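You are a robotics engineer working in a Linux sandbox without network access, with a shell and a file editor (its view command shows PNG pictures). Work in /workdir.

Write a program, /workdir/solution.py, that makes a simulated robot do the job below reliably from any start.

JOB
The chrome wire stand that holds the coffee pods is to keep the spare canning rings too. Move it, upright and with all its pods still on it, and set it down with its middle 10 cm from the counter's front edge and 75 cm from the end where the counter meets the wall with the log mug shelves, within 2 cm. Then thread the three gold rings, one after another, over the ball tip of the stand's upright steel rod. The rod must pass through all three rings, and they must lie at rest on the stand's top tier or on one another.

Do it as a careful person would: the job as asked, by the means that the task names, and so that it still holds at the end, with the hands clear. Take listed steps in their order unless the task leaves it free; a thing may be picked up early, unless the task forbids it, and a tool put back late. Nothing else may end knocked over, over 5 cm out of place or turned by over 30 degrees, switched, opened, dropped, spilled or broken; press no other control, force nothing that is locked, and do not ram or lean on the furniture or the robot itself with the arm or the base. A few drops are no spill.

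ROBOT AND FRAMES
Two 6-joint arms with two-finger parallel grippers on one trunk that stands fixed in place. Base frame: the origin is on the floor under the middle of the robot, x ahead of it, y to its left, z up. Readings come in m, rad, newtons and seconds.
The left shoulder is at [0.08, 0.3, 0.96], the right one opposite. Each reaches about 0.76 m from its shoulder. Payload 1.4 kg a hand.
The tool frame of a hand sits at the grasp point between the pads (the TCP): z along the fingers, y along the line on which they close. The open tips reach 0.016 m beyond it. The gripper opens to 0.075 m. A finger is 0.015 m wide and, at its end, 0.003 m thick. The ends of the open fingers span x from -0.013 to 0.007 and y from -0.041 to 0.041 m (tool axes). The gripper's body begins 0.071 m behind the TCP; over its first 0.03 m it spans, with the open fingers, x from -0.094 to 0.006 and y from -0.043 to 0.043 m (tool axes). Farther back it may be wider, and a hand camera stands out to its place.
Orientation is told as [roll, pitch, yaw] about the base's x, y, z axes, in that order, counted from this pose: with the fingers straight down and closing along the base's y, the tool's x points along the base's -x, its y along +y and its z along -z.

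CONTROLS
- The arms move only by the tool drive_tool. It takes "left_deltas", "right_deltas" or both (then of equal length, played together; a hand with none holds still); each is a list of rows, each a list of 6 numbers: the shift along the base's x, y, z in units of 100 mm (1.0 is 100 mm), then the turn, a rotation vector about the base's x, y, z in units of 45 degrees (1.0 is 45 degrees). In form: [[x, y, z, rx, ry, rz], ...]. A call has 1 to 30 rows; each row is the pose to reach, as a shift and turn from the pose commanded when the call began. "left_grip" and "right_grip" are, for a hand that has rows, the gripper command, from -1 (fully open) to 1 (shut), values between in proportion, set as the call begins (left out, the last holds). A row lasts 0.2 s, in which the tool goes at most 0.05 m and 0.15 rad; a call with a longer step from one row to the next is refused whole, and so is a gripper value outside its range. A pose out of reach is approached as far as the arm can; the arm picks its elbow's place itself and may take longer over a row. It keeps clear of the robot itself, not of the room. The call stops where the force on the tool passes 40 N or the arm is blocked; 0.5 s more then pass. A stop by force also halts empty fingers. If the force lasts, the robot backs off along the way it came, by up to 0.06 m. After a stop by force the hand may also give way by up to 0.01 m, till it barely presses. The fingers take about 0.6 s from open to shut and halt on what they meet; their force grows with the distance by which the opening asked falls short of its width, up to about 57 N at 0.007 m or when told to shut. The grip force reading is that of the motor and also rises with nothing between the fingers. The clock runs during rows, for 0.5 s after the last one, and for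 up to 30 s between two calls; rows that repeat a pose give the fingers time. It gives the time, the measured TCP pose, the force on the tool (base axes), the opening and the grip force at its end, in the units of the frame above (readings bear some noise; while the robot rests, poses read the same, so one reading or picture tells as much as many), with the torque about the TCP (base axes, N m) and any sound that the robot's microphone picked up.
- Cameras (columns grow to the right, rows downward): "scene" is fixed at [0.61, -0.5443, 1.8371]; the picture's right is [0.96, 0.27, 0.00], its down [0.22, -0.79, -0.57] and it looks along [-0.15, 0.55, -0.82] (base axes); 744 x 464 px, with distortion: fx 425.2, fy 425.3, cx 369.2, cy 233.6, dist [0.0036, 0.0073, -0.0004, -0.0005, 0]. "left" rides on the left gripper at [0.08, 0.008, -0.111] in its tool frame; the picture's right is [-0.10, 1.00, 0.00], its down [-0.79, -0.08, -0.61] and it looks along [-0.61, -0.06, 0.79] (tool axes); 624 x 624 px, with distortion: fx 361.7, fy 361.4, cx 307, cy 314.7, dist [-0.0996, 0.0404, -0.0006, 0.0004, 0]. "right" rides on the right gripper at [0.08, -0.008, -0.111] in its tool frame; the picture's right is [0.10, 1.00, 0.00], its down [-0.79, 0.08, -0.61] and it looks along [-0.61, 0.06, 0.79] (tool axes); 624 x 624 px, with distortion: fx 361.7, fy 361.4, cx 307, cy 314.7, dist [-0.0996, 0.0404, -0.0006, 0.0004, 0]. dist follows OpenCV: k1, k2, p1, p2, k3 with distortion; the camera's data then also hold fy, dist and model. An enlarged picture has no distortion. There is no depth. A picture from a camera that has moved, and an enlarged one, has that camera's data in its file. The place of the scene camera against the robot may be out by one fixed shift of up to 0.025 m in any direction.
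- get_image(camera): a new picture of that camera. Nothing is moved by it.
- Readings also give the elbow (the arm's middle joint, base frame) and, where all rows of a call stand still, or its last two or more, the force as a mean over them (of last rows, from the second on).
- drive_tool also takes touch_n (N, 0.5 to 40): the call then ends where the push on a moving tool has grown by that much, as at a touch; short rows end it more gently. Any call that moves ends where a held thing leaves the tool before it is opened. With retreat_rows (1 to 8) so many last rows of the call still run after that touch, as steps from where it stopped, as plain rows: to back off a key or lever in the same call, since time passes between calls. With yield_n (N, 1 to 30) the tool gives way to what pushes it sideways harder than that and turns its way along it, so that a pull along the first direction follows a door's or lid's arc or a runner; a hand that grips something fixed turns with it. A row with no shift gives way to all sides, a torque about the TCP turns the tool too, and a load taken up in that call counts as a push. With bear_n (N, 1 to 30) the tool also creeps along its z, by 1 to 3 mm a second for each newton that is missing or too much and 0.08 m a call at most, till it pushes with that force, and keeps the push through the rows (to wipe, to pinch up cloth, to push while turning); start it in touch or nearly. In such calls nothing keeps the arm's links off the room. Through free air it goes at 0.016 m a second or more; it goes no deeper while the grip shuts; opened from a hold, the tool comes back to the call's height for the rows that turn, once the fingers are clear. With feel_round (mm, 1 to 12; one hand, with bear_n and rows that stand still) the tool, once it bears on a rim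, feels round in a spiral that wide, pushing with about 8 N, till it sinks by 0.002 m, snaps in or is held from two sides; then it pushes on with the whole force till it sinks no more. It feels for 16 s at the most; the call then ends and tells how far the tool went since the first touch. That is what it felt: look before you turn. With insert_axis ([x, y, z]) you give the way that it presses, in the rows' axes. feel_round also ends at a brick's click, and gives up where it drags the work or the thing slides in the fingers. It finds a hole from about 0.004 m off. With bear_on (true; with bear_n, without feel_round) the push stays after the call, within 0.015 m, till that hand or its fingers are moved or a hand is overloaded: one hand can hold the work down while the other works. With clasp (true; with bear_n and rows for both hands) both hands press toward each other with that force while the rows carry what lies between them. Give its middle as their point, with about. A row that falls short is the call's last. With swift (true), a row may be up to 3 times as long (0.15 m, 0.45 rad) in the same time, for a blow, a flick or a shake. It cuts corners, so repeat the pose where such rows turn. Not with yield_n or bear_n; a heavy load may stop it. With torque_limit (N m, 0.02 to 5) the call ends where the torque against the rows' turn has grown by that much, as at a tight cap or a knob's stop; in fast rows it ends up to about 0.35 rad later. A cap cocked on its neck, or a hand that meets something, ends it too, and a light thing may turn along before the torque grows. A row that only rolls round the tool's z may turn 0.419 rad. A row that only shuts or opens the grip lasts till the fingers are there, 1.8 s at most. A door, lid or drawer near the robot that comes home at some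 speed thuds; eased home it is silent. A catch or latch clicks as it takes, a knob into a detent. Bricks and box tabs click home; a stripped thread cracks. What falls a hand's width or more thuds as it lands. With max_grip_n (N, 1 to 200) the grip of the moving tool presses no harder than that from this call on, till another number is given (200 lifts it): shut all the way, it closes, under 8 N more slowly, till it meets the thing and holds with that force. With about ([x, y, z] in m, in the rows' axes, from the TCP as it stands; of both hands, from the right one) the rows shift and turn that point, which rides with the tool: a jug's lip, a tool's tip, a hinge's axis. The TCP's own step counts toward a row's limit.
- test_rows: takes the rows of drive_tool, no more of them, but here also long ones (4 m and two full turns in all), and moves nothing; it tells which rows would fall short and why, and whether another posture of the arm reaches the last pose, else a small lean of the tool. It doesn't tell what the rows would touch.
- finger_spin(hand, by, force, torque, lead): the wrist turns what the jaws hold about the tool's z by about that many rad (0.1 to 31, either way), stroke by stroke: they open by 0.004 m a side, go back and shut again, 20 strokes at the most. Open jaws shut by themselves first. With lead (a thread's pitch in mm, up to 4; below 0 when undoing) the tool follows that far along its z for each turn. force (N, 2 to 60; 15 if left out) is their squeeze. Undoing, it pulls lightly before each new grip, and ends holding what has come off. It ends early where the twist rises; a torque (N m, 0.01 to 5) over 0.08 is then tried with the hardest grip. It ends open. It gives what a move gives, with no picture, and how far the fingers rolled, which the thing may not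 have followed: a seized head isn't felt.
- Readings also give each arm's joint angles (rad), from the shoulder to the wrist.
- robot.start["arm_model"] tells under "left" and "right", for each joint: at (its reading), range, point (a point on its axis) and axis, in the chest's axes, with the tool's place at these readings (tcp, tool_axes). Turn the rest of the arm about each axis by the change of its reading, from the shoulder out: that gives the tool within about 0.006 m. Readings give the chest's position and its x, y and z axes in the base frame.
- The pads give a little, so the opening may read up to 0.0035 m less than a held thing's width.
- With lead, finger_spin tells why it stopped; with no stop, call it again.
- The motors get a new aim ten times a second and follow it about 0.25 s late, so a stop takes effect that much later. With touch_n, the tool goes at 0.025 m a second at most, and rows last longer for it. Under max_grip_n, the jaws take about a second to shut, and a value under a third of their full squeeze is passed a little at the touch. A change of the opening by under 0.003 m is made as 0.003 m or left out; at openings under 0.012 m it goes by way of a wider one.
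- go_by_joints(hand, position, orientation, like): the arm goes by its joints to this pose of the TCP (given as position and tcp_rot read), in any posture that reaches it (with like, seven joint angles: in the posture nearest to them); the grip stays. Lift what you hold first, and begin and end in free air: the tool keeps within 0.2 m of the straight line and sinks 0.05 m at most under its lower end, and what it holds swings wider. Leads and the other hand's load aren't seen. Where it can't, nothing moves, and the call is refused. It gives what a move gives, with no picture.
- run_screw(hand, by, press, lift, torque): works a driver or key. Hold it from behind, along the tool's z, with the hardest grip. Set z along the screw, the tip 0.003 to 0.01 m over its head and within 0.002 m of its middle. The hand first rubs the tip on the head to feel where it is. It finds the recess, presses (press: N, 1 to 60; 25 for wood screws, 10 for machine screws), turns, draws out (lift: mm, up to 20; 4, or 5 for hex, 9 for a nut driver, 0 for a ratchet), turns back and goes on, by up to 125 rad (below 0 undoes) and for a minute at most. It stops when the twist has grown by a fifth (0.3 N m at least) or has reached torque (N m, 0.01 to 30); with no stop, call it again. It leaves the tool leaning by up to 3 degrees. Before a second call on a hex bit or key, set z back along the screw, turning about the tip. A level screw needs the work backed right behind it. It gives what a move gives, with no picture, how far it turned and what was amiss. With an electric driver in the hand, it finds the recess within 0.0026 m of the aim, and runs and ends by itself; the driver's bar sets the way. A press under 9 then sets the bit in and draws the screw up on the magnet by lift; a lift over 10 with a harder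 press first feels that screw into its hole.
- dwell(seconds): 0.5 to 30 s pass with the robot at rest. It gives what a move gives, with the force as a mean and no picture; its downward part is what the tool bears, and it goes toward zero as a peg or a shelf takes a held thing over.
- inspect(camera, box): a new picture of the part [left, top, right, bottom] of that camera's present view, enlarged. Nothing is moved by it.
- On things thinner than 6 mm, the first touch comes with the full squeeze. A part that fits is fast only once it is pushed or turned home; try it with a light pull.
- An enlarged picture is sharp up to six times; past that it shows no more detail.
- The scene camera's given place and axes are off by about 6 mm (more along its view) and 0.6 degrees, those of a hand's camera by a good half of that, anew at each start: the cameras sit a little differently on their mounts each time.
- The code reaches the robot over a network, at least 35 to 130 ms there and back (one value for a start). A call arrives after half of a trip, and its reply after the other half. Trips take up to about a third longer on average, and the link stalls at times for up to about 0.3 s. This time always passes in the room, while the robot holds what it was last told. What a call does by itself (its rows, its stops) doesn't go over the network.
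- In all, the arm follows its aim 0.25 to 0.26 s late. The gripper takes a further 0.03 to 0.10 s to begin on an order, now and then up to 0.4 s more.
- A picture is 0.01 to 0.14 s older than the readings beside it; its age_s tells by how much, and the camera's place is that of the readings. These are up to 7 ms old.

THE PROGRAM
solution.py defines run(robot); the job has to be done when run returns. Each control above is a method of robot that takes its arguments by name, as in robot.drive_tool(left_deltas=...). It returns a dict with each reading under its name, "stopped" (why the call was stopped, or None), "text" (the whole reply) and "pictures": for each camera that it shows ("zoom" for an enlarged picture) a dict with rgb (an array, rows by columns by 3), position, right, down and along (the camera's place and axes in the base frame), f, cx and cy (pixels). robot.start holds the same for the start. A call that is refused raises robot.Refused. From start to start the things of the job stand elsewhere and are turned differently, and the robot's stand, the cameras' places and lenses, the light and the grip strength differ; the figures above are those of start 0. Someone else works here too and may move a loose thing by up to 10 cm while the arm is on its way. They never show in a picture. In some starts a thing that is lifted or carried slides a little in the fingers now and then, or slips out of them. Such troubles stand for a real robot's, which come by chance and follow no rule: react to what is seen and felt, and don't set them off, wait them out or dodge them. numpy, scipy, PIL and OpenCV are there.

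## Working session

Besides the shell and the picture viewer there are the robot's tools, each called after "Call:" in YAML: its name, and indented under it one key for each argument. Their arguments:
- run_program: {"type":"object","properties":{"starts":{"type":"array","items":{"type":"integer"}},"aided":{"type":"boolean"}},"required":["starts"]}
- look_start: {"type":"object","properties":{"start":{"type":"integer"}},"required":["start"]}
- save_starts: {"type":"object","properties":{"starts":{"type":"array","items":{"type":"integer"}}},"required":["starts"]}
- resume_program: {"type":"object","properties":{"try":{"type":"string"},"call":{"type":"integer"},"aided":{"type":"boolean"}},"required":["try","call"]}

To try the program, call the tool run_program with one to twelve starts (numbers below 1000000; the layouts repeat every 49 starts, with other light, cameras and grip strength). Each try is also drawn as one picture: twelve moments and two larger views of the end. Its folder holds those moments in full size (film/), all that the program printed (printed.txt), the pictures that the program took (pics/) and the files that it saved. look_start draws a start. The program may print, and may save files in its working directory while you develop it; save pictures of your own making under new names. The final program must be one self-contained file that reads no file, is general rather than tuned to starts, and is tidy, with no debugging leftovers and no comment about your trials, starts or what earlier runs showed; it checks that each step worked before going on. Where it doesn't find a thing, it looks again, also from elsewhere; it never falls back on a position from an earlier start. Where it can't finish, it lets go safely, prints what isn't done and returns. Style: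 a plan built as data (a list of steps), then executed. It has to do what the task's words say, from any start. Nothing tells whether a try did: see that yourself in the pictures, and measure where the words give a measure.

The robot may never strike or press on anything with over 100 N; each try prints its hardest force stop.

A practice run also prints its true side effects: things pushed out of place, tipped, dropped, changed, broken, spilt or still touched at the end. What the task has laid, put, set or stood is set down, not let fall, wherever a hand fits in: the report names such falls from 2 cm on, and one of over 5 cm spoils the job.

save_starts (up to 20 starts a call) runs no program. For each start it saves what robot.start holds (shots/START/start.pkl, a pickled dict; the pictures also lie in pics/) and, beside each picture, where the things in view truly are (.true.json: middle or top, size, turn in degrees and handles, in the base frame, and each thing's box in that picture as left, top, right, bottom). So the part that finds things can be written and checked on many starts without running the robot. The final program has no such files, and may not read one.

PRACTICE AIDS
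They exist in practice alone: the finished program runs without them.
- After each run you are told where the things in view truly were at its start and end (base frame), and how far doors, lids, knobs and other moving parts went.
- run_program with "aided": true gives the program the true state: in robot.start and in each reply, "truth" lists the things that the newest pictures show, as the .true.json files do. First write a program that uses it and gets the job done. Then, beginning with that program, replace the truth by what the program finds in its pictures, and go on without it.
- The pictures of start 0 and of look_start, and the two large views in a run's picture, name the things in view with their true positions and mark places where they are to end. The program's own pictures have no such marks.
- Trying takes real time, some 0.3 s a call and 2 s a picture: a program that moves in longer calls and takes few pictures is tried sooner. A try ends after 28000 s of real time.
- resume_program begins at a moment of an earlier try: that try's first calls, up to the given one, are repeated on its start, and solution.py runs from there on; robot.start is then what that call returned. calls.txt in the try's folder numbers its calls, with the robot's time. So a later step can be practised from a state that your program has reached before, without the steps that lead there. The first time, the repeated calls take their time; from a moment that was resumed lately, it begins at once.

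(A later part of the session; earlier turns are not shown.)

Call:
run_program:
  starts: [36,85,183,232,330,379]
  aided: true

```text
start 36: the program ran to its end; ended at 485 s after 304 calls; force stops 0; side effects: none; picture: runs/041_start36/film.png
truly, at the start (base frame, m): pod stand middle [0.272, 0.634, 1.035], turned 126.0 degrees; coffee counter top [1.219, -0.056, 0.91], turned -45.0 degrees; canning ring middle [0.38, 0.501, 0.917], turned 19.0 degrees; canning ring middle [0.469, 0.405, 0.917], turned -108.0 degrees; canning ring middle [0.725, 0.042, 0.917], turned 8.0 degrees; coffee pod middle [0.228, 0.638, 0.94], turned 128.0 degrees; coffee pod middle [0.267, 0.588, 0.94], turned 128.0 degrees; coffee pod middle [0.278, 0.678, 0.94], turned 127.0 degrees; coffee pod middle [0.317, 0.628, 0.94], turned 127.0 degrees; coffee cabinet left drawer middle [0.371, 0.643, 0.742], slid to 0.0 (shut 0.0, open 0.384); mug middle [0.211, 0.803, 1.345], turned 25.0 degrees
truly, at the end (base frame, m): pod stand middle [0.601, 0.248, 1.035], turned 65.0 degrees; coffee counter top [1.219, -0.056, 0.91], turned -45.0 degrees; canning ring middle [0.602, 0.248, 1.086], turned -5.0 degrees; canning ring middle [0.612, 0.247, 1.101], turned -115.0 degrees; canning ring middle [0.606, 0.246, 1.116], turned -34.0 degrees; coffee pod middle [0.56, 0.228, 0.94], turned 68.0 degrees; coffee pod middle [0.585, 0.287, 0.94], turned 67.0 degrees; coffee pod middle [0.618, 0.205, 0.94], turned 65.0 degrees
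truly, parts that move: coffee cabinet left drawer slides from 0 (shut) to 384 (open) mm: 0 at the start, 0 to 0 on the way, 0 at the end; coffee maker lid turns from 0 (shut) to 75 (open) degrees: 54.9 at the start, 54.9 to 54.9 on the way, 54.9 at the end; pendant light switch turns from -25 (shut) to 25 (open) degrees: 25 at the start, 25 to 25 on the way, 25 at the end; ceiling light switch turns from -25 (shut) to 25 (open) degrees: -25 at the start, -25 to -25 on the way, -25 at the end; coffee cabinet right drawer slides from 0 (shut) to 384 (open) mm: 0 at the start, 0 to 0 on the way, 0 at the end; sideboard left drawer slides from 0 (shut) to 384 (open) mm: 0 at the start, 0 to 0 on the way, 0 at the end
thread ring 1: the ring has been moved
thread ring 3: the left hand does not see the thing where it was
thread ring 3: the left hand does not see the thing where it was
thread ring 3: the left hand does not see the thing where it was
Done: the stand is at its new place with the three rings on its rod.

start 85: the program ran to its end; ended at 285 s after 219 calls; force stops 0; side effects: none; picture: runs/041_start85/film.png
truly, at the start (base frame, m): pod stand middle [0.268, 0.637, 1.035], turned 124.0 degrees; coffee counter top [1.219, -0.056, 0.91], turned -45.0 degrees; canning ring middle [0.38, 0.501, 0.917], turned 19.0 degrees; canning ring middle [0.469, 0.405, 0.917], turned -108.0 degrees; canning ring middle [0.725, 0.042, 0.917], turned 8.0 degrees; coffee pod middle [0.224, 0.642, 0.94], turned 126.0 degrees; coffee pod middle [0.262, 0.59, 0.94], turned 126.0 degrees; coffee pod middle [0.276, 0.679, 0.94], turned 125.0 degrees; coffee pod middle [0.313, 0.628, 0.94], turned 126.0 degrees; back door lever middle [-0.165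, 0.657, 0.98], turned to -0.0 degrees (shut 0.0, open 45.0); coffee cabinet left drawer middle [0.371, 0.643, 0.742], slid to 0.0 (shut 0.0, open 0.384); mug middle [0.211, 0.803, 1.345], turned 25.0 degrees
truly, at the end (base frame, m): pod stand middle [0.592, 0.25, 1.035], turned 58.0 degrees; coffee counter top [1.219, -0.056, 0.91], turned -45.0 degrees; canning ring middle [0.595, 0.249, 1.101], turned -23.0 degrees; canning ring middle [0.595, 0.249, 1.086], turned -136.0 degrees; canning ring middle [0.592, 0.253, 1.116], turned 29.0 degrees; coffee pod middle [0.548, 0.236, 0.94], turned 61.0 degrees; coffee pod middle [0.579, 0.292, 0.94], turned 60.0 degrees; coffee pod middle [0.603, 0.206, 0.94], turned 60.0 degrees; coffee pod middle [0.635, 0.26, 0.94], turned 60.0 degrees
truly, parts that move: back door lever turns from 0 (shut) to 45 (open) degrees: -0 at the start, -0 to -0 on the way, -0 at the end; coffee cabinet left drawer slides from 0 (shut) to 384 (open) mm: 0 at the start, 0 to 0 on the way, 0 at the end; ceiling light switch turns from -25 (shut) to 25 (open) degrees: -25 at the start, -25 to -25 on the way, -25 at the end; coffee maker lid turns from 0 (shut) to 75 (open) degrees: 54.9 at the start, 54.9 to 54.9 on the way, 54.9 at the end; pendant light switch turns from -25 (shut) to 25 (open) degrees: 25 at the start, 25 to 25 on the way, 25 at the end; pod coffee maker small cup button slides from 0 (shut) to 3 (open) mm: -0 at the start, -0 to -0 on the way, -0 at the end; pod coffee maker large cup button slides from 0 (shut) to 3 (open) mm: -0 at the start, -0 to -0 on the way, -0 at the end; coffee cabinet right drawer slides from 0 (shut) to 384 (open) mm: 0 at the start, 0 to 0 on the way, 0 at the end
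Done: the stand is at its new place with the three rings on its rod.

start 183: the program ran to its end; ended at 325 s after 241 calls; force stops 0; side effects: none; picture: runs/041_start183/film.png
truly, at the start (base frame, m): pod stand middle [0.272, 0.634, 1.035], turned 126.0 degrees; coffee counter top [1.219, -0.056, 0.91], turned -45.0 degrees; canning ring middle [0.38, 0.501, 0.917], turned 19.0 degrees; canning ring middle [0.469, 0.405, 0.917], turned -108.0 degrees; canning ring middle [0.725, 0.042, 0.917], turned 8.0 degrees; coffee pod middle [0.228, 0.638, 0.94], turned 128.0 degrees; coffee pod middle [0.268, 0.588, 0.94], turned 128.0 degrees; coffee pod middle [0.278, 0.678, 0.94], turned 127.0 degrees; coffee pod middle [0.317, 0.628, 0.94], turned 127.0 degrees; coffee cabinet left drawer middle [0.371, 0.643, 0.742], slid to 0.0 (shut 0.0, open 0.384); mug middle [0.211, 0.803, 1.345], turned 25.0 degrees
truly, at the end (base frame, m): pod stand middle [0.596, 0.248, 1.035], turned 61.0 degrees; coffee counter top [1.219, -0.056, 0.91], turned -45.0 degrees; canning ring middle [0.6, 0.248, 1.101], turned -15.0 degrees; canning ring middle [0.598, 0.248, 1.086], turned -131.0 degrees; canning ring middle [0.6, 0.248, 1.116], turned 14.0 degrees; coffee pod middle [0.553, 0.232, 0.94], turned 63.0 degrees; coffee pod middle [0.583, 0.289, 0.94], turned 63.0 degrees; coffee pod middle [0.609, 0.204, 0.94], turned 62.0 degrees
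truly, parts that move: coffee cabinet left drawer slides from 0 (shut) to 384 (open) mm: 0 at the start, 0 to 0 on the way, 0 at the end; coffee maker lid turns from 0 (shut) to 75 (open) degrees: 54.9 at the start, 54.9 to 54.9 on the way, 54.9 at the end; pendant light switch turns from -25 (shut) to 25 (open) degrees: 25 at the start, 25 to 25 on the way, 25 at the end; ceiling light switch turns from -25 (shut) to 25 (open) degrees: -25 at the start, -25 to -25 on the way, -25 at the end; pod coffee maker small cup button slides from 0 (shut) to 3 (open) mm: -0 at the start, -0 to -0 on the way, -0 at the end; pod coffee maker large cup button slides from 0 (shut) to 3 (open) mm: -0 at the start, -0 to -0 on the way, -0 at the end; coffee cabinet right drawer slides from 0 (shut) to 384 (open) mm: 0 at the start, 0 to 0 on the way, 0 at the end; sideboard left drawer slides from 0 (shut) to 384 (open) mm: 0 at the start, 0 to 0 on the way, 0 at the end
thread ring 2: the ring has been moved
Done: the stand is at its new place with the three rings on its rod.

start 232: the program ran to its end; ended at 470 s after 284 calls; force stops 0; side effects: none; picture: runs/041_start232/film.png
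truly, at the start (base frame, m): pod stand middle [0.272, 0.634, 1.035], turned 126.0 degrees; coffee counter top [1.219, -0.056, 0.91], turned -45.0 degrees; canning ring middle [0.38, 0.501, 0.917], turned 19.0 degrees; canning ring middle [0.469, 0.405, 0.917], turned -108.0 degrees; canning ring middle [0.725, 0.042, 0.917], turned 8.0 degrees; coffee pod middle [0.228, 0.638, 0.94], turned 128.0 degrees; coffee pod middle [0.267, 0.588, 0.94], turned 127.0 degrees; coffee pod middle [0.278, 0.678, 0.94], turned 127.0 degrees; coffee pod middle [0.317, 0.628, 0.94], turned 127.0 degrees; coffee cabinet left drawer middle [0.371, 0.643, 0.742], slid to 0.0 (shut 0.0, open 0.384); mug middle [0.211, 0.803, 1.345], turned 25.0 degrees
truly, at the end (base frame, m): pod stand middle [0.603, 0.244, 1.035], turned 66.0 degrees; coffee counter top [1.219, -0.056, 0.91], turned -45.0 degrees; canning ring middle [0.603, 0.246, 1.101], turned -24.0 degrees; canning ring middle [0.603, 0.245, 1.086], turned -133.0 degrees; canning ring middle [0.725, 0.042, 0.917], turned 8.0 degrees; coffee pod middle [0.56, 0.225, 0.94], turned 67.0 degrees; coffee pod middle [0.584, 0.284, 0.94], turned 68.0 degrees; coffee pod middle [0.619, 0.201, 0.94], turned 67.0 degrees
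truly, parts that move: coffee cabinet left drawer slides from 0 (shut) to 384 (open) mm: 0 at the start, 0 to 0 on the way, 0 at the end; coffee maker lid turns from 0 (shut) to 75 (open) degrees: 54.9 at the start, 54.9 to 54.9 on the way, 54.9 at the end; pendant light switch turns from -25 (shut) to 25 (open) degrees: 25 at the start, 25 to 25 on the way, 25 at the end; ceiling light switch turns from -25 (shut) to 25 (open) degrees: -25 at the start, -25 to -25 on the way, -25 at the end; pod coffee maker small cup button slides from 0 (shut) to 3 (open) mm: -0 at the start, -0 to -0 on the way, -0 at the end; pod coffee maker large cup button slides from 0 (shut) to 3 (open) mm: -0 at the start, -0 to -0 on the way, -0 at the end; coffee cabinet right drawer slides from 0 (shut) to 384 (open) mm: 0 at the start, 0 to 0 on the way, 0 at the end
thread ring 3: the left hand cannot reach [0.75 0.01 0.99]
thread ring 3: the left hand does not see the thing where it was
thread ring 3: the left hand does not see the thing where it was
thread ring 3: the left hand does not see the thing where it was
thread ring 3: the left hand does not see the thing where it was
thread ring 3: the left hand does not see the thing where it was
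thread ring 3: the left hand does not see the thing where it was
Not done: thread ring 3

start 330: the program ran to its end; ended at 420 s after 286 calls; force stops 0; side effects: none; picture: runs/041_start330/film.png
truly, at the start (base frame, m): pod stand middle [0.272, 0.634, 1.035], turned 126.0 degrees; coffee counter top [1.219, -0.056, 0.91], turned -45.0 degrees; canning ring middle [0.38, 0.501, 0.917], turned 19.0 degrees; canning ring middle [0.469, 0.405, 0.917], turned -108.0 degrees; canning ring middle [0.725, 0.042, 0.917], turned 8.0 degrees; coffee pod middle [0.228, 0.638, 0.94], turned 128.0 degrees; coffee pod middle [0.267, 0.588, 0.94], turned 127.0 degrees; coffee pod middle [0.278, 0.678, 0.94], turned 127.0 degrees; coffee pod middle [0.317, 0.628, 0.94], turned 127.0 degrees; back door lever middle [-0.165, 0.657, 0.98], turned to -0.0 degrees (shut 0.0, open 45.0); coffee cabinet left drawer middle [0.371, 0.643, 0.742], slid to 0.0 (shut 0.0, open 0.384); mug middle [0.211, 0.803, 1.345], turned 25.0 degrees
truly, at the end (base frame, m): pod stand middle [0.595, 0.247, 1.035], turned 66.0 degrees; coffee counter top [1.219, -0.056, 0.91], turned -45.0 degrees; canning ring middle [0.601, 0.247, 1.101], turned -22.0 degrees; canning ring middle [0.595, 0.248, 1.086], turned -122.0 degrees; canning ring middle [0.599, 0.248, 1.116], turned 15.0 degrees; coffee pod middle [0.554, 0.228, 0.94], turned 67.0 degrees; coffee pod middle [0.578, 0.286, 0.94], turned 67.0 degrees; coffee pod middle [0.612, 0.205, 0.94], turned 67.0 degrees
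truly, parts that move: back door lever turns from 0 (shut) to 45 (open) degrees: -0 at the start, -0 to -0 on the way, -0 at the end; coffee cabinet left drawer slides from 0 (shut) to 384 (open) mm: 0 at the start, 0 to 0 on the way, 0 at the end; coffee maker lid turns from 0 (shut) to 75 (open) degrees: 54.9 at the start, 54.9 to 54.9 on the way, 54.9 at the end; pendant light switch turns from -25 (shut) to 25 (open) degrees: 25 at the start, 25 to 25 on the way, 25 at the end; ceiling light switch turns from -25 (shut) to 25 (open) degrees: -25 at the start, -25 to -25 on the way, -25 at the end; pod coffee maker small cup button slides from 0 (shut) to 3 (open) mm: -0 at the start, -0 to -0 on the way, -0 at the end; pod coffee maker large cup button slides from 0 (shut) to 3 (open) mm: -0 at the start, -0 to -0 on the way, -0 at the end; coffee cabinet right drawer slides from 0 (shut) to 384 (open) mm: 0 at the start, 0 to 0 on the way, 0 at the end
thread ring 3: the left hand does not see the thing where it was
thread ring 3: the left hand does not see the thing where it was
thread ring 3: the left hand does not see the thing where it was
thread ring 3: the left hand does not see the thing where it was
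Done: the stand is at its new place with the three rings on its rod.

start 379: the program ran to its end; ended at 400 s after 277 calls; force stops 0; side effects: none; picture: runs/041_start379/film.png
truly, at the start (base frame, m): pod stand middle [0.268, 0.637, 1.035], turned 124.0 degrees; coffee counter top [1.219, -0.056, 0.91], turned -45.0 degrees; canning ring middle [0.38, 0.501, 0.917], turned 19.0 degrees; canning ring middle [0.469, 0.405, 0.917], turned -108.0 degrees; canning ring middle [0.725, 0.042, 0.917], turned 8.0 degrees; coffee pod middle [0.224, 0.643, 0.94], turned 126.0 degrees; coffee pod middle [0.264, 0.59, 0.94], turned 126.0 degrees; coffee pod middle [0.277, 0.68, 0.94], turned 126.0 degrees; coffee pod middle [0.314, 0.628, 0.94], turned 125.0 degrees; back door lever middle [-0.165, 0.657, 0.98], turned to -0.0 degrees (shut 0.0, open 45.0); coffee cabinet left drawer middle [0.371, 0.643, 0.742], slid to 0.0 (shut 0.0, open 0.384); mug middle [0.211, 0.803, 1.345], turned 25.0 degrees
truly, at the end (base frame, m): pod stand middle [0.595, 0.249, 1.035], turned 67.0 degrees; coffee counter top [1.219, -0.056, 0.91], turned -45.0 degrees; canning ring middle [0.601, 0.25, 1.101], turned -14.0 degrees; canning ring middle [0.597, 0.248, 1.086], turned -116.0 degrees; canning ring middle [0.604, 0.25, 1.116], turned -10.0 degrees; coffee pod middle [0.552, 0.227, 0.94], turned 72.0 degrees; coffee pod middle [0.574, 0.288, 0.94], turned 69.0 degrees; coffee pod middle [0.61, 0.205, 0.94], turned 67.0 degrees
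truly, parts that move: back door lever turns from 0 (shut) to 45 (open) degrees: -0 at the start, -0 to -0 on the way, -0 at the end; coffee cabinet left drawer slides from 0 (shut) to 384 (open) mm: 0 at the start, 0 to 0 on the way, 0 at the end; coffee maker lid turns from 0 (shut) to 75 (open) degrees: 54.9 at the start, 54.9 to 54.9 on the way, 54.9 at the end; pendant light switch turns from -25 (shut) to 25 (open) degrees: 25 at the start, 25 to 25 on the way, 25 at the end; ceiling light switch turns from -25 (shut) to 25 (open) degrees: -25 at the start, -25 to -25 on the way, -25 at the end; pod coffee maker small cup button slides from 0 (shut) to 3 (open) mm: -0 at the start, -0 to -0 on the way, -0 at the end; pod coffee maker large cup button slides from 0 (shut) to 3 (open) mm: -0 at the start, -0 to -0 on the way, -0 at the end; coffee cabinet right drawer slides from 0 (shut) to 384 (open) mm: 0 at the start, 0 to 0 on the way, 0 at the end
thread ring 3: the left hand does not see the thing where it was
thread ring 3: the left hand does not see the thing where it was
thread ring 3: the left hand does not see the thing where it was
Done: the stand is at its new place with the three rings on its rod.
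```

```bash
cd /workdir; cat dev/tr.sh; cat dev/mont.py; grep -n "take_ring\|!!!" -A3 runs/041_start232/trace.txt | grep -v "^--" | tail -120 | cut -c1-170
```

```text
#!/bin/sh
# compact trace: joins fit lines to their picture, leaves out scene surveys
python3 - "$@" <<'P'
import sys,re
L=open('/workdir/runs/'+sys.argv[1]+'/trace.txt').read().split('\n'); a=int(sys.argv[2]) if len(sys.argv)>2 else 0; b=int(sys.argv[3]) if len(sys.argv)>3 else 9999
out=[]
for l in L:
    if l.startswith('     '): out[-1]+=' |'+re.sub(r' +',' ',l)
    else: out.append(l)
n=0
for l in out:
    m=re.match(r'\[(\d+)\]',l); n=int(m.group(1)) if m else n
    if not a<=n<=b: continue
    if len(sys.argv)<5 and re.search(r'PIC \d+ scene (see_rings|find|level|see_stand)',l) and '[(' not in l: continue
    print(re.sub(r' +',' ',l).replace('[ ','[').replace("('canni', ","(R").replace("('pod s', ","(S")[:230])
P
import sys,pickle,cv2,numpy as np
L=pickle.load(open(sys.argv[1]+'/log.pkl','rb')); idx=[int(a) for a in sys.argv[3:]]; n=int(sys.argv[2])
S=min(1500//n,624)
ims=[]
for i in idx:
    im=L[i]['pic']['rgb']
    im=cv2.imdecode(im,1) if im.ndim<3 else im[:,:,::-1]
    im=np.ascontiguousarray(im)
    for uv,col in L[i].get('extra',{}).get('marks',[]):
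        for q in uv:
            if abs(q).max()<5000: cv2.circle(im,(int(round(q[0])),int(round(q[1]))),1,col,-1)
    h,w=im.shape[:2]
    if w>h: im=im[:,(w-h)//2:(w+h)//2] if L[i]['box'] is not None and L[i]['box'][2]-L[i]['box'][0]<600 else np.vstack([im,np.zeros((w-h,w,3),np.uint8)])
    if L[i]['cam']!='scene': im=im[::-1,::-1]
    im=cv2.resize(np.ascontiguousarray(im),(S,S),interpolation=cv2.INTER_AREA); cv2.putText(im,f"{i} {L[i]['tag']}",(5,18),0,0.6,(0,255,255),2); ims.append(im)
while len(ims)%n: ims.append(ims[0]*0)
cv2.imwrite('/workdir/dev/m.png',np.vstack([np.hstack(ims[k:k+n]) for k in range(0,len(ims),n)]))
126:[94] t=114.8 take_ring l n=3 [200 155 939] t17 y-48 g40.0 F[0 0 0] m0/0  
127:[95] t=119.9 take_ring l n=22 [453 435 974] t48 y17 g40.0 F[-3 -1 -1] m3/0  
128:[96] PIC 38 left sight<take_ring 
129-     ring_ 0.79 [476 406 916] d[-4  2 -1] lean[ 0.4 -0.1] err[ 7  1 -1]
130:[97] t=121.6 take_ring l n=3 [448 437 958] t47 y16 g40.0 F[0 0 2] m4/0  
131:[98] PIC 39 left sight<take_ring 
132-     ring_ 0.79 [475 408 918] d[-1  1  0] lean[0.2 0. ] err[6 3 1]
133:[99] t=123.7 take_ring l n=5 [447 439 932] t47 y16 g40.0 F[0 0 2] m6/0  
134:[100] t=125.1 take_ring l n=3 [447 439 932] t47 y16 g6.0 F[ 0 -1  2] m5/0  
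135:[101] t=126.5 take_ring l n=4 [446 438 963] t47 y16 g6.0 F[ 1  0 -2] m7/1  
136:[102] PIC 40 left see_held_ring<take_ring [('canni', [0.464, 0.404, 0.949], 1)]
137-     ring_ 0.68 [472 406 949] d[-3 -1  1] lean[-0.9  0.7] err[8 2 0]
138-[103] t=128.0 thread l n=2 [456 436 964] t47 y16 g6.0 F[-3  0  0] m3/0  
139-[104] PIC 41 left see_held_ring<thread [('canni', [0.473, 0.404, 0.95], 1)]
179:[127] t=166.1 take_ring l n=3 [199 157 938] t17 y-48 g40.0 F[ 1 -1 -1] m0/0  
180:[128] t=171.8 take_ring l n=25 [355 518 970] t47 y34 g40.0 F[-3 -1 -1] m2/0  
181:[129] PIC 55 left sight<take_ring 
182-     ring_ 0.81 [385 509 916] d[-6  9 -2] lean[ 0.7 -0.3] err[ 5  8 -1]
183:[130] t=173.6 take_ring l n=3 [350 528 956] t47 y33 g40.0 F[ 1 -1  2] m4/0  
184:[131] PIC 56 left sight<take_ring 
185-     ring_ 0.80 [384 510 917] d[-2  1  0] lean[0.1 0.1] err[4 9 0]
186:[132] t=175.6 take_ring l n=5 [346 530 932] t47 y34 g40.0 F[1 0 4] m5/1  
187:[133] t=177.5 take_ring l n=3 [347 530 932] t47 y33 g4.2 F[0 0 2] m5/1  
188:[134] t=179.0 take_ring l n=4 [345 531 962] t47 y34 g4.3 F[ 1 -1 -3] m8/1  
189:[135] PIC 57 left see_held_ring<take_ring [('canni', [0.374, 0.5, 0.947], 0)]
190-     ring_ 0.69 [379 509 948] d[-2 -3  0] lean[-0.4  0.1] err[5 9 1]
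191-[136] t=180.4 thread l n=2 [356 523 962] t47 y33 g4.3 F[-3 -1 -1] m4/0  
192-[137] PIC 58 left see_held_ring<thread [('canni', [0.384, 0.494, 0.947], 0)]
228:[159] t=217.4 take_ring l n=3 [200 156 939] t17 y-48 g40.0 F[0 0 0] m0/0  
229:[160] t=223.4 take_ring l n=27 [ 715    8 1023] t74 y-24 g40.0 F[-9  4 -2] m7/1  
230:[161] PIC 71 left sight<take_ring 
231-     ring_ 0.49 [753  41 922] d[16  2  5] lean[5.5 1.2] err[28 -1  5]
232:!!! thread ring 3: the left hand cannot reach [0.75 0.01 0.99]
233-[162] PIC 72 scene stand_has_moved<let_go 
234-[163] t=230.9 withdraw l n=30 [206 151 973] t16 y-45 g40.0 F[ 2 -4  2] m2/0  
235-[164] t=231.9 withdraw l n=2 [200 158 948] t13 y-45 g40.0 F[-1 -1  2] m3/0  
256:[177] t=252.3 take_ring l n=3 [199 157 938] t17 y-47 g40.0 F[-1  0  0] m0/0  
257:[178] t=258.9 take_ring l n=28 [ 721    5 1021] t78 y-11 g40.0 F[-16   8  -3] m7/0  
258:[179] PIC 80 left sight<take_ring 
259-     ring_ 0.00 [737  39 918] d[0 0 0] lean[0. 0.] err[12 -3  0]
260-     ring_ 0.00 [737  39 918] d[0 0 0] lean[0. 0.] err[12 -3  0]
261:!!! thread ring 3: the left hand does not see the thing where it was
262-[180] PIC 81 scene stand_has_moved<let_go 
263-[181] t=266.5 withdraw l n=30 [207 149 963] t20 y-46 g40.0 F[ 1 -2  2] m2/0  
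264-[182] t=267.6 withdraw l n=2 [200 156 936] t17 y-47 g40.0 F[0 1 1] m2/0  
285:[195] t=290.8 take_ring l n=3 [200 157 940] t17 y-47 g40.0 F[0 0 0] m0/0  
286:[196] t=296.9 take_ring l n=27 [ 715    8 1021] t73 y-22 g40.0 F[-8  4 -1] m6/0  
287:[197] PIC 89 left sight<take_ring 
288-     ring_ 0.00 [737  39 918] d[0 0 0] lean[0. 0.] err[12 -3  0]
289-     ring_ 0.42 [764  45 921] d[27  6  4] lean[4.9 2.8] err[39  3  4]
290:!!! thread ring 3: the left hand does not see the thing where it was
291-[198] PIC 90 scene stand_has_moved<let_go 
292-[199] t=304.5 withdraw l n=30 [205 149 963] t21 y-46 g40.0 F[ 3 -2  3] m2/0  
293-[200] t=305.6 withdraw l n=2 [198 157 938] t17 y-47 g40.0 F[0 0 2] m3/0  
314:[213] t=328.0 take_ring l n=3 [200 155 938] t17 y-47 g40.0 F[0 1 0] m0/0  
315:[214] t=334.3 take_ring l n=28 [ 720    4 1018] t77 y-11 g40.0 F[-7  5 -1] m5/0  
316:[215] PIC 98 left sight<take_ring 
317-     ring_ 0.33 [777  32 912] d[40 -7 -6] lean[1.4 9.3] err[ 52 -10  -5]
318-     ring_ 0.33 [784  30 910] d[47 -9 -8] lean[ 1.5 10.3] err[ 59 -12  -7]
319:!!! thread ring 3: the left hand does not see the thing where it was
320-[216] PIC 99 scene stand_has_moved<let_go 
321-[217] t=342.1 withdraw l n=30 [208 150 963] t21 y-46 g40.0 F[ 1 -4  3] m2/0  
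322-[218] t=343.1 withdraw l n=2 [201 156 937] t17 y-47 g40.0 F[1 0 2] m3/0  
343:[231] t=365.5 take_ring l n=3 [200 156 936] t17 y-46 g40.0 F[ 1 -1  0] m0/0  
344:[232] t=371.6 take_ring l n=27 [ 715    6 1022] t73 y-23 g40.0 F[-9  4 -2] m8/1  
345:[233] PIC 107 left sight<take_ring 
346-     ring_ 0.47 [765  38 921] d[29 -1  4] lean[ 3.2 -1.4] err[40 -4  4]
347-     ring_ 0.46 [767  45 921] d[30  5  3] lean[4.7 3.1] err[42  3  4]
348:!!! thread ring 3: the left hand does not see the thing where it was
349-[234] PIC 108 scene stand_has_moved<let_go 
350-[235] t=379.1 withdraw l n=30 [208 149 963] t21 y-46 g40.0 F[-2  0 -1] m2/0  
351-[236] t=380.2 withdraw l n=2 [200 157 938] t17 y-47 g40.0 F[ 0 -1  3] m3/0  
372:[249] t=402.1 take_ring l n=3 [200 157 938] t17 y-47 g40.0 F[ 1 -1  0] m0/0  
373:[250] t=408.4 take_ring l n=28 [ 721    3 1021] t77 y-11 g40.0 F[-8  4 -1] m6/0  
374:[251] PIC 116 left sight<take_ring 
375-     ring_ 0.00 [737  39 918] d[0 0 0] lean[0. 0.] err[12 -3  0]
376-     ring_ 0.00 [737  39 918] d[0 0 0] lean[0. 0.] err[12 -3  0]
377:!!! thread ring 3: the left hand does not see the thing where it was
378-[252] PIC 117 scene stand_has_moved<let_go 
379-[253] t=416.0 withdraw l n=30 [207 149 963] t21 y-46 g40.0 F[ 2 -3  2] m1/0  
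380-[254] t=417.1 withdraw l n=2 [198 156 937] t17 y-47 g40.0 F[-1  1  0] m1/0  
401:[267] t=438.9 take_ring l n=3 [199 157 938] t17 y-47 g40.0 F[-1  1 -1] m0/0  
402:[268] t=445.0 take_ring l n=27 [ 716    5 1023] t74 y-23 g40.0 F[ 8 -3  2] m8/1  
403:[269] PIC 125 left sight<take_ring 
404-     ring_ 0.00 [737  39 918] d[0 0 0] lean[0. 0.] err[12 -3  0]
405-     ring_ 0.45 [762  45 922] d[26  6  5] lean[4.5 2.4] err[37  3  5]
406:!!! thread ring 3: the left hand does not see the thing where it was
407-[270] PIC 126 scene stand_has_moved<let_go 
408-[271] t=452.6 withdraw l n=30 [207 149 963] t20 y-47 g40.0 F[2 0 2] m2/0  
409-[272] t=453.7 withdraw l n=2 [199 156 937] t17 y-47 g40.0 F[-1  1  1] m2/0  
430:!!! Not done: thread ring 3
431-END calls 284 pics 134 cpu 90
```

```bash
cd /workdir; cat dev/src/b_vision.py
```

```text
# ---------------------------------------------------------------------------- pictures

EDGE_NOISE = 0.002
FRONT_MATCH = 0.3
TRIM_SHADES = (0.43, 0.85)   # how much redder than the counter the picture is at the trim's lower and upper edge

# A thing's foot (or a ring's middle), its axes, and how well its outline matched (0 to 1).
Sighting = namedtuple("Sighting", "place axes score")
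Edge = namedtuple("Edge", "yaw distance score")


def camera_axes(picture):
    return Rotation.from_matrix(np.transpose([picture["right"], picture["down"], picture["along"]])).as_matrix()


def sample(image, pixels):
    """The image's values at rows and columns of pixels; zero outside it."""
    return cv2.remap(image, np.ascontiguousarray(pixels, np.float32), None, cv2.INTER_LINEAR)


class View:
    """An undistorted picture with its camera, its edges and its golden parts."""

    def __init__(self, picture, eye, axes):
        self.eye, self.axes = eye, axes
        self.f, self.centre = picture["f"], np.array([picture["cx"], picture["cy"]])
        self.size = np.array(picture["rgb"].shape[1::-1])
        self.rgb = cv2.GaussianBlur(picture["rgb"].astype(np.float32), (0, 0), 0.8)
        dx, dy = (cv2.Sobel(np.log(self.rgb + 25), -1, *way, scale=1 / 8) for way in ((1, 0), (0, 1)))
        xx, xy, yy = (dx * dx).sum(2), (dx * dy).sum(2), (dy * dy).sum(2)
        self.edges = np.dstack([xx - yy, 2 * xy]) / (xx + yy + EDGE_NOISE)[..., None]
        red, green, blue = cv2.split(self.rgb)
        self.gold = (np.minimum(red, green) - blue) / (red + green + blue + 20)

    def project(self, points):
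        local = (points - self.eye) @ self.axes
        return self.centre + self.f * local[..., :2] / np.maximum(local[..., 2:], 0.01)

    def shows(self, pixels):
        return np.all((pixels > 1) & (pixels < self.size - 2), axis=-1)

    def pixels_per_metre(self, point):
        return self.f / np.linalg.norm(point - self.eye)

    def trace(self, points, tangents):
        """The pixels of an outline, and the directions across it."""
        pixels = self.project(points)
        way = unit(self.project(points + 1e-4 * tangents) - pixels)
        return pixels, np.stack([-way[..., 1], way[..., 0]], -1)

    def support(self, pixels, across, blur=0):
        """How well the picture's edges agree with an outline, point by point (-1 to 1)."""
        field = sample(cv2.GaussianBlur(self.edges, (0, 0), blur) if blur else self.edges, pixels)
        x, y = across[..., 0], across[..., 1]
        return field[..., 0] * (x * x - y * y) + field[..., 1] * 2 * x * y


# An outline is a function of the eye's place in the thing's frame. It gives rows of
# points on the visible contours, each followed by the contour's direction.

def circle(radius, z, count=72):
    angles = np.linspace(0, 2 * np.pi, count, endpoint=False)
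    cos, sin = np.cos(angles), np.sin(angles)
    return np.c_[radius * cos, radius * sin, np.full(count, z), -sin, cos, np.zeros(count)]


def line(start, end, count):
    return np.c_[np.linspace(start, end, count), np.tile(unit(np.subtract(end, start)), (count, 1))]


def tube(core, radius, eye):
    sideways = np.c_[radius * unit(np.cross(core[:, :3] - eye, core[:, 3:])), np.zeros((len(core), 3))]
    return np.vstack([core + sideways, core - sideways])


def facing(rim, eye):
    return (rim[:, :2] * (eye[:2] - rim[:, :2])).sum(1) > 0


def sight_radius(rim, eye, z):
    """How far from the axis the lines of sight to a rim's points pass the height z."""
    share = (z - eye[2]) / (rim[:, 2:3] - eye[2])
    return np.linalg.norm(eye[:2] + share * (rim[:, :2] - eye[:2]), axis=1)


def ball_outline(eye, count):
    to_ball = unit(BALL_HEIGHT * UP - eye)
    sideways = unit(np.cross(to_ball, UP))
    disc = np.array([sideways, np.cross(to_ball, sideways), to_ball])
    return (circle(BALL_RADIUS, 0, count).reshape(-1, 2, 3) @ disc).reshape(-1, 6) + np.r_[BALL_HEIGHT * UP, ZERO]


def rod_outline(eye, lowest):
    return tube(line(lowest * UP, (BALL_HEIGHT - BALL_RADIUS) * UP, 36), ROD_RADIUS, eye)


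def tip_outline(eye):
    return np.vstack([ball_outline(eye, 150), rod_outline(eye, TIER_HEIGHT + 2 * RING_HEIGHT)])


def stand_outline(eye):
    hoops = [tube(circle(HOOP_RADIUS, z), WIRE_RADIUS, eye) for z in HOOP_HEIGHTS]
    base = np.vstack([circle(BASE_RADIUS, 0), circle(BASE_RADIUS, BASE_HEIGHT)])
    return np.vstack([ball_outline(eye, 32), rod_outline(eye, HOOP_HEIGHTS[0]), *hoops, base[facing(base, eye)]])


def ring_outline(eye):
    if eye[2] < 0:
        return ring_outline(eye * [1, 1, -1]) * [1, 1, -1, 1, 1, -1]
    half = RING_HEIGHT / 2
    wall = np.vstack([circle(RING_RADIUS, -half), circle(RING_RADIUS, half - RING_CHAMFER)])
    top = circle(RING_RADIUS - RING_CHAMFER / 2, half - RING_CHAMFER / 3)
    foot = circle(RING_RADIUS - RING_WALL, -half)
    sides = tube(line(-0.7 * half * UP, 0.5 * half * UP, 10), RING_RADIUS, eye)
    return np.vstack([wall[facing(wall, eye)], top[~facing(top, eye)], sides, circle(RING_HOLE, half),
                      foot[sight_radius(foot, eye, half) < RING_HOLE]])


def canister_outline(eye):
    rims = np.vstack([circle(CANISTER_RADIUS, z) for z in (0, *LABEL_HEIGHTS)])
    sides = tube(line(ZERO, LABEL_HEIGHTS[1] * UP, 50), CANISTER_RADIUS, eye)
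    return np.vstack([rims[facing(rims, eye)], sides])


def placed(outline, view, place, axes):
    rows = outline((view.eye - place) @ axes)
    return rows[:, :3] @ axes.T + place, rows[:, 3:] @ axes.T


def match(view, outline, place, axes=LEVEL):
    """The share of an outline that the picture bears out."""
    pixels, across = view.trace(*placed(outline, view, place, axes))
    shown = view.shows(pixels)
    return float(view.support(pixels[None], across[None])[0][shown].sum() / max(shown.sum(), 0.4 * len(shown)))


def fit(view, outline, place, axes, lean, reach):
    """Pull an outline onto the edges within reach, leaning it by about lean at the most."""
    freedom = np.array([0.03, 0.03, 0.03, lean, lean])
    moved = np.zeros(5)
    for width in np.geomspace(max(reach * view.pixels_per_metre(place), 1.5), 1.0, 8).repeat(3):
        points, tangents = placed(outline, view, place, axes)
        pixels, across = view.trace(points, tangents)
        offsets = np.arange(-round(3 * width), round(3 * width) + 1.0)
        strength = view.support(pixels[:, None] + offsets[:, None] * across[:, None], across[:, None])
        pull = np.maximum(strength, 0) ** 2 * np.exp(-0.5 * (offsets / width) ** 2)
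        total = pull.sum(1) + 1e-9
        weight = total / (total + 1.0) / (2 * width) ** 2
        ways = [*LEVEL, *(np.cross(axis, points - place) for axis in LEVEL[:2])]
        slopes = np.stack([((view.project(points + 1e-5 * way) - pixels) * across).sum(1) for way in ways], 1)
        slopes *= freedom / 1e-5
        step = np.linalg.solve(slopes.T * weight @ slopes + np.eye(5),
                               1.5 * slopes.T @ (weight * (pull @ offsets) / total) - moved)
        moved += step
        place, axes = place + (step * freedom)[:3], turn(np.r_[(step * freedom)[3:], 0]) @ axes
    return Sighting(place, axes, match(view, outline, place, axes))


def turned_to(eye, places, rows):
    """Rows made for an eye along +x, for a round thing at each place: turned so as to face the eye."""
    ahead = unit((eye - places) * [1, 1, 0])
    frames = np.stack([ahead, np.cross(UP, ahead), np.broadcast_to(UP, ahead.shape)], 1)
    return rows @ frames


def edge_evidence(view, outline, places, leans, blur):
    """How well the blurred edges agree with the outline at each of many poses."""
    away = view.eye - places.mean(0)
    rows = outline(np.array([np.hypot(away[0], away[1]), 0, away[2]]))[::3]
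    points, tangents = (turned_to(view.eye, places, part) @ leans for part in (rows[:, :3], rows[:, 3:]))
    return view.support(*view.trace(points + places[:, None], tangents), blur).mean(1)


def ring_evidence(view, places):
    """How much of the way round each place is golden against its surroundings and its middle (up to 1)."""
    body, outside = circle(0.034, 0.003, 24)[:, :3], circle(0.05, 0, 24)[:, :3]
    outside[:, 2] = -outside[:, 0] * RING_HEIGHT / 0.1
    body, outside, middle = (sample(view.gold, view.project(turned_to(view.eye, places, part) + places[:, None]))
                             for part in (body, outside, np.zeros((1, 3))))
    contrast = [np.clip((body - other) / 0.07, -1, 1).mean(1) for other in (outside, middle)]
    return 0.7 * contrast[0] + 0.3 * contrast[1]


def golden_wall(view, ring):
    """Whether a good part of a ring's near wall is golden."""
    wall = circle(RING_RADIUS, -0.002)
    points = wall[facing(wall, (view.eye - ring.place) @ ring.axes), :3] @ ring.axes.T + ring.place
    return np.mean(sample(view.gold, view.project(points)[None]) > 0.1) > 0.3


def peaks(places, scores, spacing, count):
    """Indices of the best scores whose places lie apart."""
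    found, scores = [], scores.copy()
    while len(found) < count and scores.max() > -np.inf:
        found.append(int(scores.argmax()))
        scores[np.linalg.norm(places - places[found[-1]], axis=1) < spacing] = -np.inf
    return found


def locate(view, outline, guess, spread, lean=0.0, axes=LEVEL):
    """The best fit of an outline within about spread (along x, y, z) of a guess."""
    def steepness(place, axes):
        return np.abs((unit(view.eye - place) * axes[..., 2]).sum(-1))

    def edge_on(*pose):
        """Any two lines would pass for a ring seen edge-on, so that counts only where it is expected."""
        return (steepness(*pose) < min(0.11, steepness(guess, axes) - 0.085)) & (outline is ring_outline)

    def plausible(seen):
        return (np.linalg.norm(seen.place - guess) < 2 * np.max(spread) + 0.003 and not edge_on(seen.place, seen.axes)
                and (outline is not ring_outline or golden_wall(view, seen)))

    draws = np.random.default_rng(0).uniform(-1, 1, (6000, 5))
    places = guess + spread * draws[:, :3]
    leans = turn(np.c_[lean * draws[:, 3:], np.zeros(len(draws))]) @ axes
    reach = max(0.002, 0.04 * np.max(spread))
    scores = edge_evidence(view, outline, places, leans.transpose(0, 2, 1), reach * view.pixels_per_metre(guess))
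    starts = [(places[i], leans[i]) for i in peaks(places, scores - edge_on(places, leans), 3 * reach, 8)]
    fits = [fit(view, outline, *start, lean, 1.3 * reach) for start in [(guess, axes), *starts]]
    return max([Sighting(guess, axes, 0.0), *filter(plausible, fits)], key=lambda seen: seen.score)


def grid(yaw, span, step, z):
    """Places all over a part of the counter, which lies in the direction yaw from the robot."""
    xs, ys = (np.arange(low, high, step) for low, high in span)
    return np.stack(np.meshgrid(xs, ys, [z]), -1).reshape(-1, 3) @ turn(np.radians(yaw) * UP).T


def ring_candidates(view, yaw):
    """Places on the counter where the picture may show a ring."""
    places = grid(yaw, COUNTER_SPAN, 0.005, COUNTER_Z + RING_HEIGHT / 2)
    scores = ring_evidence(view, places)
    return [places[i] for i in peaks(places, scores, 0.05, 6) if scores[i] > 0.55]


def count_pods(view, stand):
    """How many green-rimmed lids show on the stand's base."""
    red, green, blue = cv2.split(view.rgb / np.sqrt(np.median(view.rgb, axis=(0, 1)) + 1))
    greenish = np.float32(green > 1.1 * np.maximum(red, blue))
    lids = np.vstack([circle(radius, POD_TOP, 120)[:, :3] for radius in np.arange(0.03, 0.07, 0.002)])
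    rims = (lids[:, None] + circle(POD_RIM, 0, 36)[:, :3]) @ stand.axes.T + stand.place
    scores = sample(greenish, view.project(rims)).mean(1)
    return sum(scores[i] > 0.27 for i in peaks(lids, scores, 2 * POD_RIM, 6))


def counter_colour(view, yaw):
    """The commonest colour of a strip of the counter well behind its front edge; black if that is out of view."""
    pixels = view.project(grid(yaw, ((0.55, 0.655), (-0.44, 0.445)), 0.01, COUNTER_Z))
    colours = sample(view.rgb, pixels[None])[0][view.shows(pixels)]
    return np.median(colours, axis=0) if len(colours) else ZERO


def shade_of(view, colour, mix):
    """A weighed sum of the logarithms of red, green and blue that is zero for the colour given."""
    return np.float32(np.log((view.rgb + 10) / (colour + 10)) @ mix)


def step_scores(view, shade, starts, ends, inward):
    """How clearly a shade drops past zero across each of many lines (up to 1), going against inward."""
    points = np.linspace(starts, ends, 100, axis=1)
    pixels, across = view.trace(points, unit(ends - starts)[:, None])
    across *= np.sign(((view.project(points + 0.001 * inward) - pixels) * across).sum(2, keepdims=True))
    steps = 0
    for far in (1, 2, 3):
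        inside, outside = sample(shade, pixels + far * across), sample(shade, pixels - far * across)
        steps += np.tanh((inside - outside) / 0.3) * np.clip(1 + np.minimum(inside, -outside) / 0.2, 0, 1) / 3
    steps *= np.clip(2 * view.support(pixels, across), 0, 1)
    shown = view.shows(pixels + 3 * across) & view.shows(pixels - 3 * across)
    return (steps * shown).sum(1) / np.maximum(shown.sum(1), 40)


def find_front_edge(view, about, step=0.001):
    """The slab's front edge, as the yaw of its normal (within 8 degrees of about) and its distance, and its score."""
    yaws, distances = (part.ravel() for part in np.meshgrid(about + np.arange(-8, 8.01, 250 * step),
                                                            np.arange(0.33, 0.62, step)))
    inward, half = heading(yaws), 0.45 * heading(yaws + 90)
    z = COUNTER_Z - np.where(inward @ view.eye > distances, SLAB_CHAMFER, SLAB_THICKNESS)
    middles = distances[:, None] * inward + z[:, None] * UP
    shade = shade_of(view, counter_colour(view, about), (0, 0, 1)) + 0.3
    scores = step_scores(view, shade, middles - half, middles + half, inward[:, None])
    best = scores.argmax()
    return Edge(yaws[best], distances[best], scores[best])


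def find_wall(view, colour, near, along):
    """Where the front edge meets the wall, and how clearly (0 if not).

    It is told by both edges of the wooden trim, with wood between them and the bare counter before them.
    """
    places, inward = near + np.arange(-0.2, 0.2, 0.001)[:, None] * along, 0.26 * np.cross(UP, along)
    paleness = shade_of(view, colour, (-2, 1, 1))
    lower, upper = (step_scores(view, paleness + drop, places + z * UP, places + z * UP + inward, along)
                    for z, drop in zip(TRIM_HEIGHTS, TRIM_SHADES))
    foot = np.linspace(places, places + inward, 100, axis=1)
    wood_above, wood_before = ((sample(paleness, view.project(foot + shift)) < -TRIM_SHADES[0]).mean(1)
                               for shift in (0.03 * UP, 0.015 * along))
    scores = (lower + 0.1) * (upper + 0.1) * np.maximum(wood_above - wood_before, 0)
    best, rival = peaks(places, scores, 0.02, 2)
    return places[best] - TRIM_DEPTH * along, scores[best] * (scores[best] > max(0.07, 2 * scores[rival]))


class Camera:
    """Takes enlarged pictures. A hand camera's eye and axes are kept in the tool frame."""

    def __init__(self, robot, name, arm=None):
        self.robot, self.name, self.arm = robot, name, arm
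        picture = robot.start["pictures"][name]
        self.f, self.centre = picture["f"], np.array([picture["cx"], picture["cy"]])
        self.size = np.array(picture["rgb"].shape[1::-1])
        self.eye, self.axes = np.array(picture["position"]), camera_axes(picture)
        if arm:
            self.eye, self.axes = arm.axes.T @ (self.eye - arm.tcp), arm.axes.T @ self.axes

    def pose(self):
        if self.arm is None:
            return self.eye, self.axes
        return self.arm.spot(self.eye).point, self.arm.true_axes @ self.axes

    def look(self, point=None, radius=0.0):
        """A picture of all within radius of a point, or of the whole view."""
        box = np.r_[0, 0, self.size]
        if point is not None:
            eye, axes = self.pose()
            local = (point - eye) @ axes
            scale = self.f / max(local[2], 0.05)
            half = np.clip(scale * radius, self.size.min() / 12, self.size.min() / 2)
            middle = np.clip(self.centre + scale * local[:2], half, self.size - half)
            box = np.r_[middle - half, middle + half]
        picture = self.robot.inspect(camera=self.name, box=[int(value) for value in box])["pictures"]["zoom"]
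        if self.arm:
            axes = camera_axes(picture) @ self.axes.T
            self.arm.update(picture["position"] - axes @ self.eye, axes)
        return View(picture, *self.pose())

    def level(self, sightings, heights):
        """Put the camera's pose right, given upright things and the heights of their places."""
        rows, misses = [np.diag([1 / 0.012, 1 / 0.012, 1 / 0.02])], [ZERO]
        for (place, axes, _), height in zip(sightings, heights):
            x, y, _ = place - self.eye
            rows.append([[y / 0.003, -x / 0.003, 1 / 0.003], [0, 1 / 0.008, 0], [1 / 0.008, 0, 0]])
            misses.append([(height - place[2]) / 0.003, -axes[0, 2] / 0.008, axes[1, 2] / 0.008])
        about_x, about_y, rise = np.linalg.lstsq(np.vstack(rows), np.concatenate(misses), rcond=None)[0]
        self.eye, self.axes = self.eye + rise * UP, turn([about_x, about_y, 0]) @ self.axes
```

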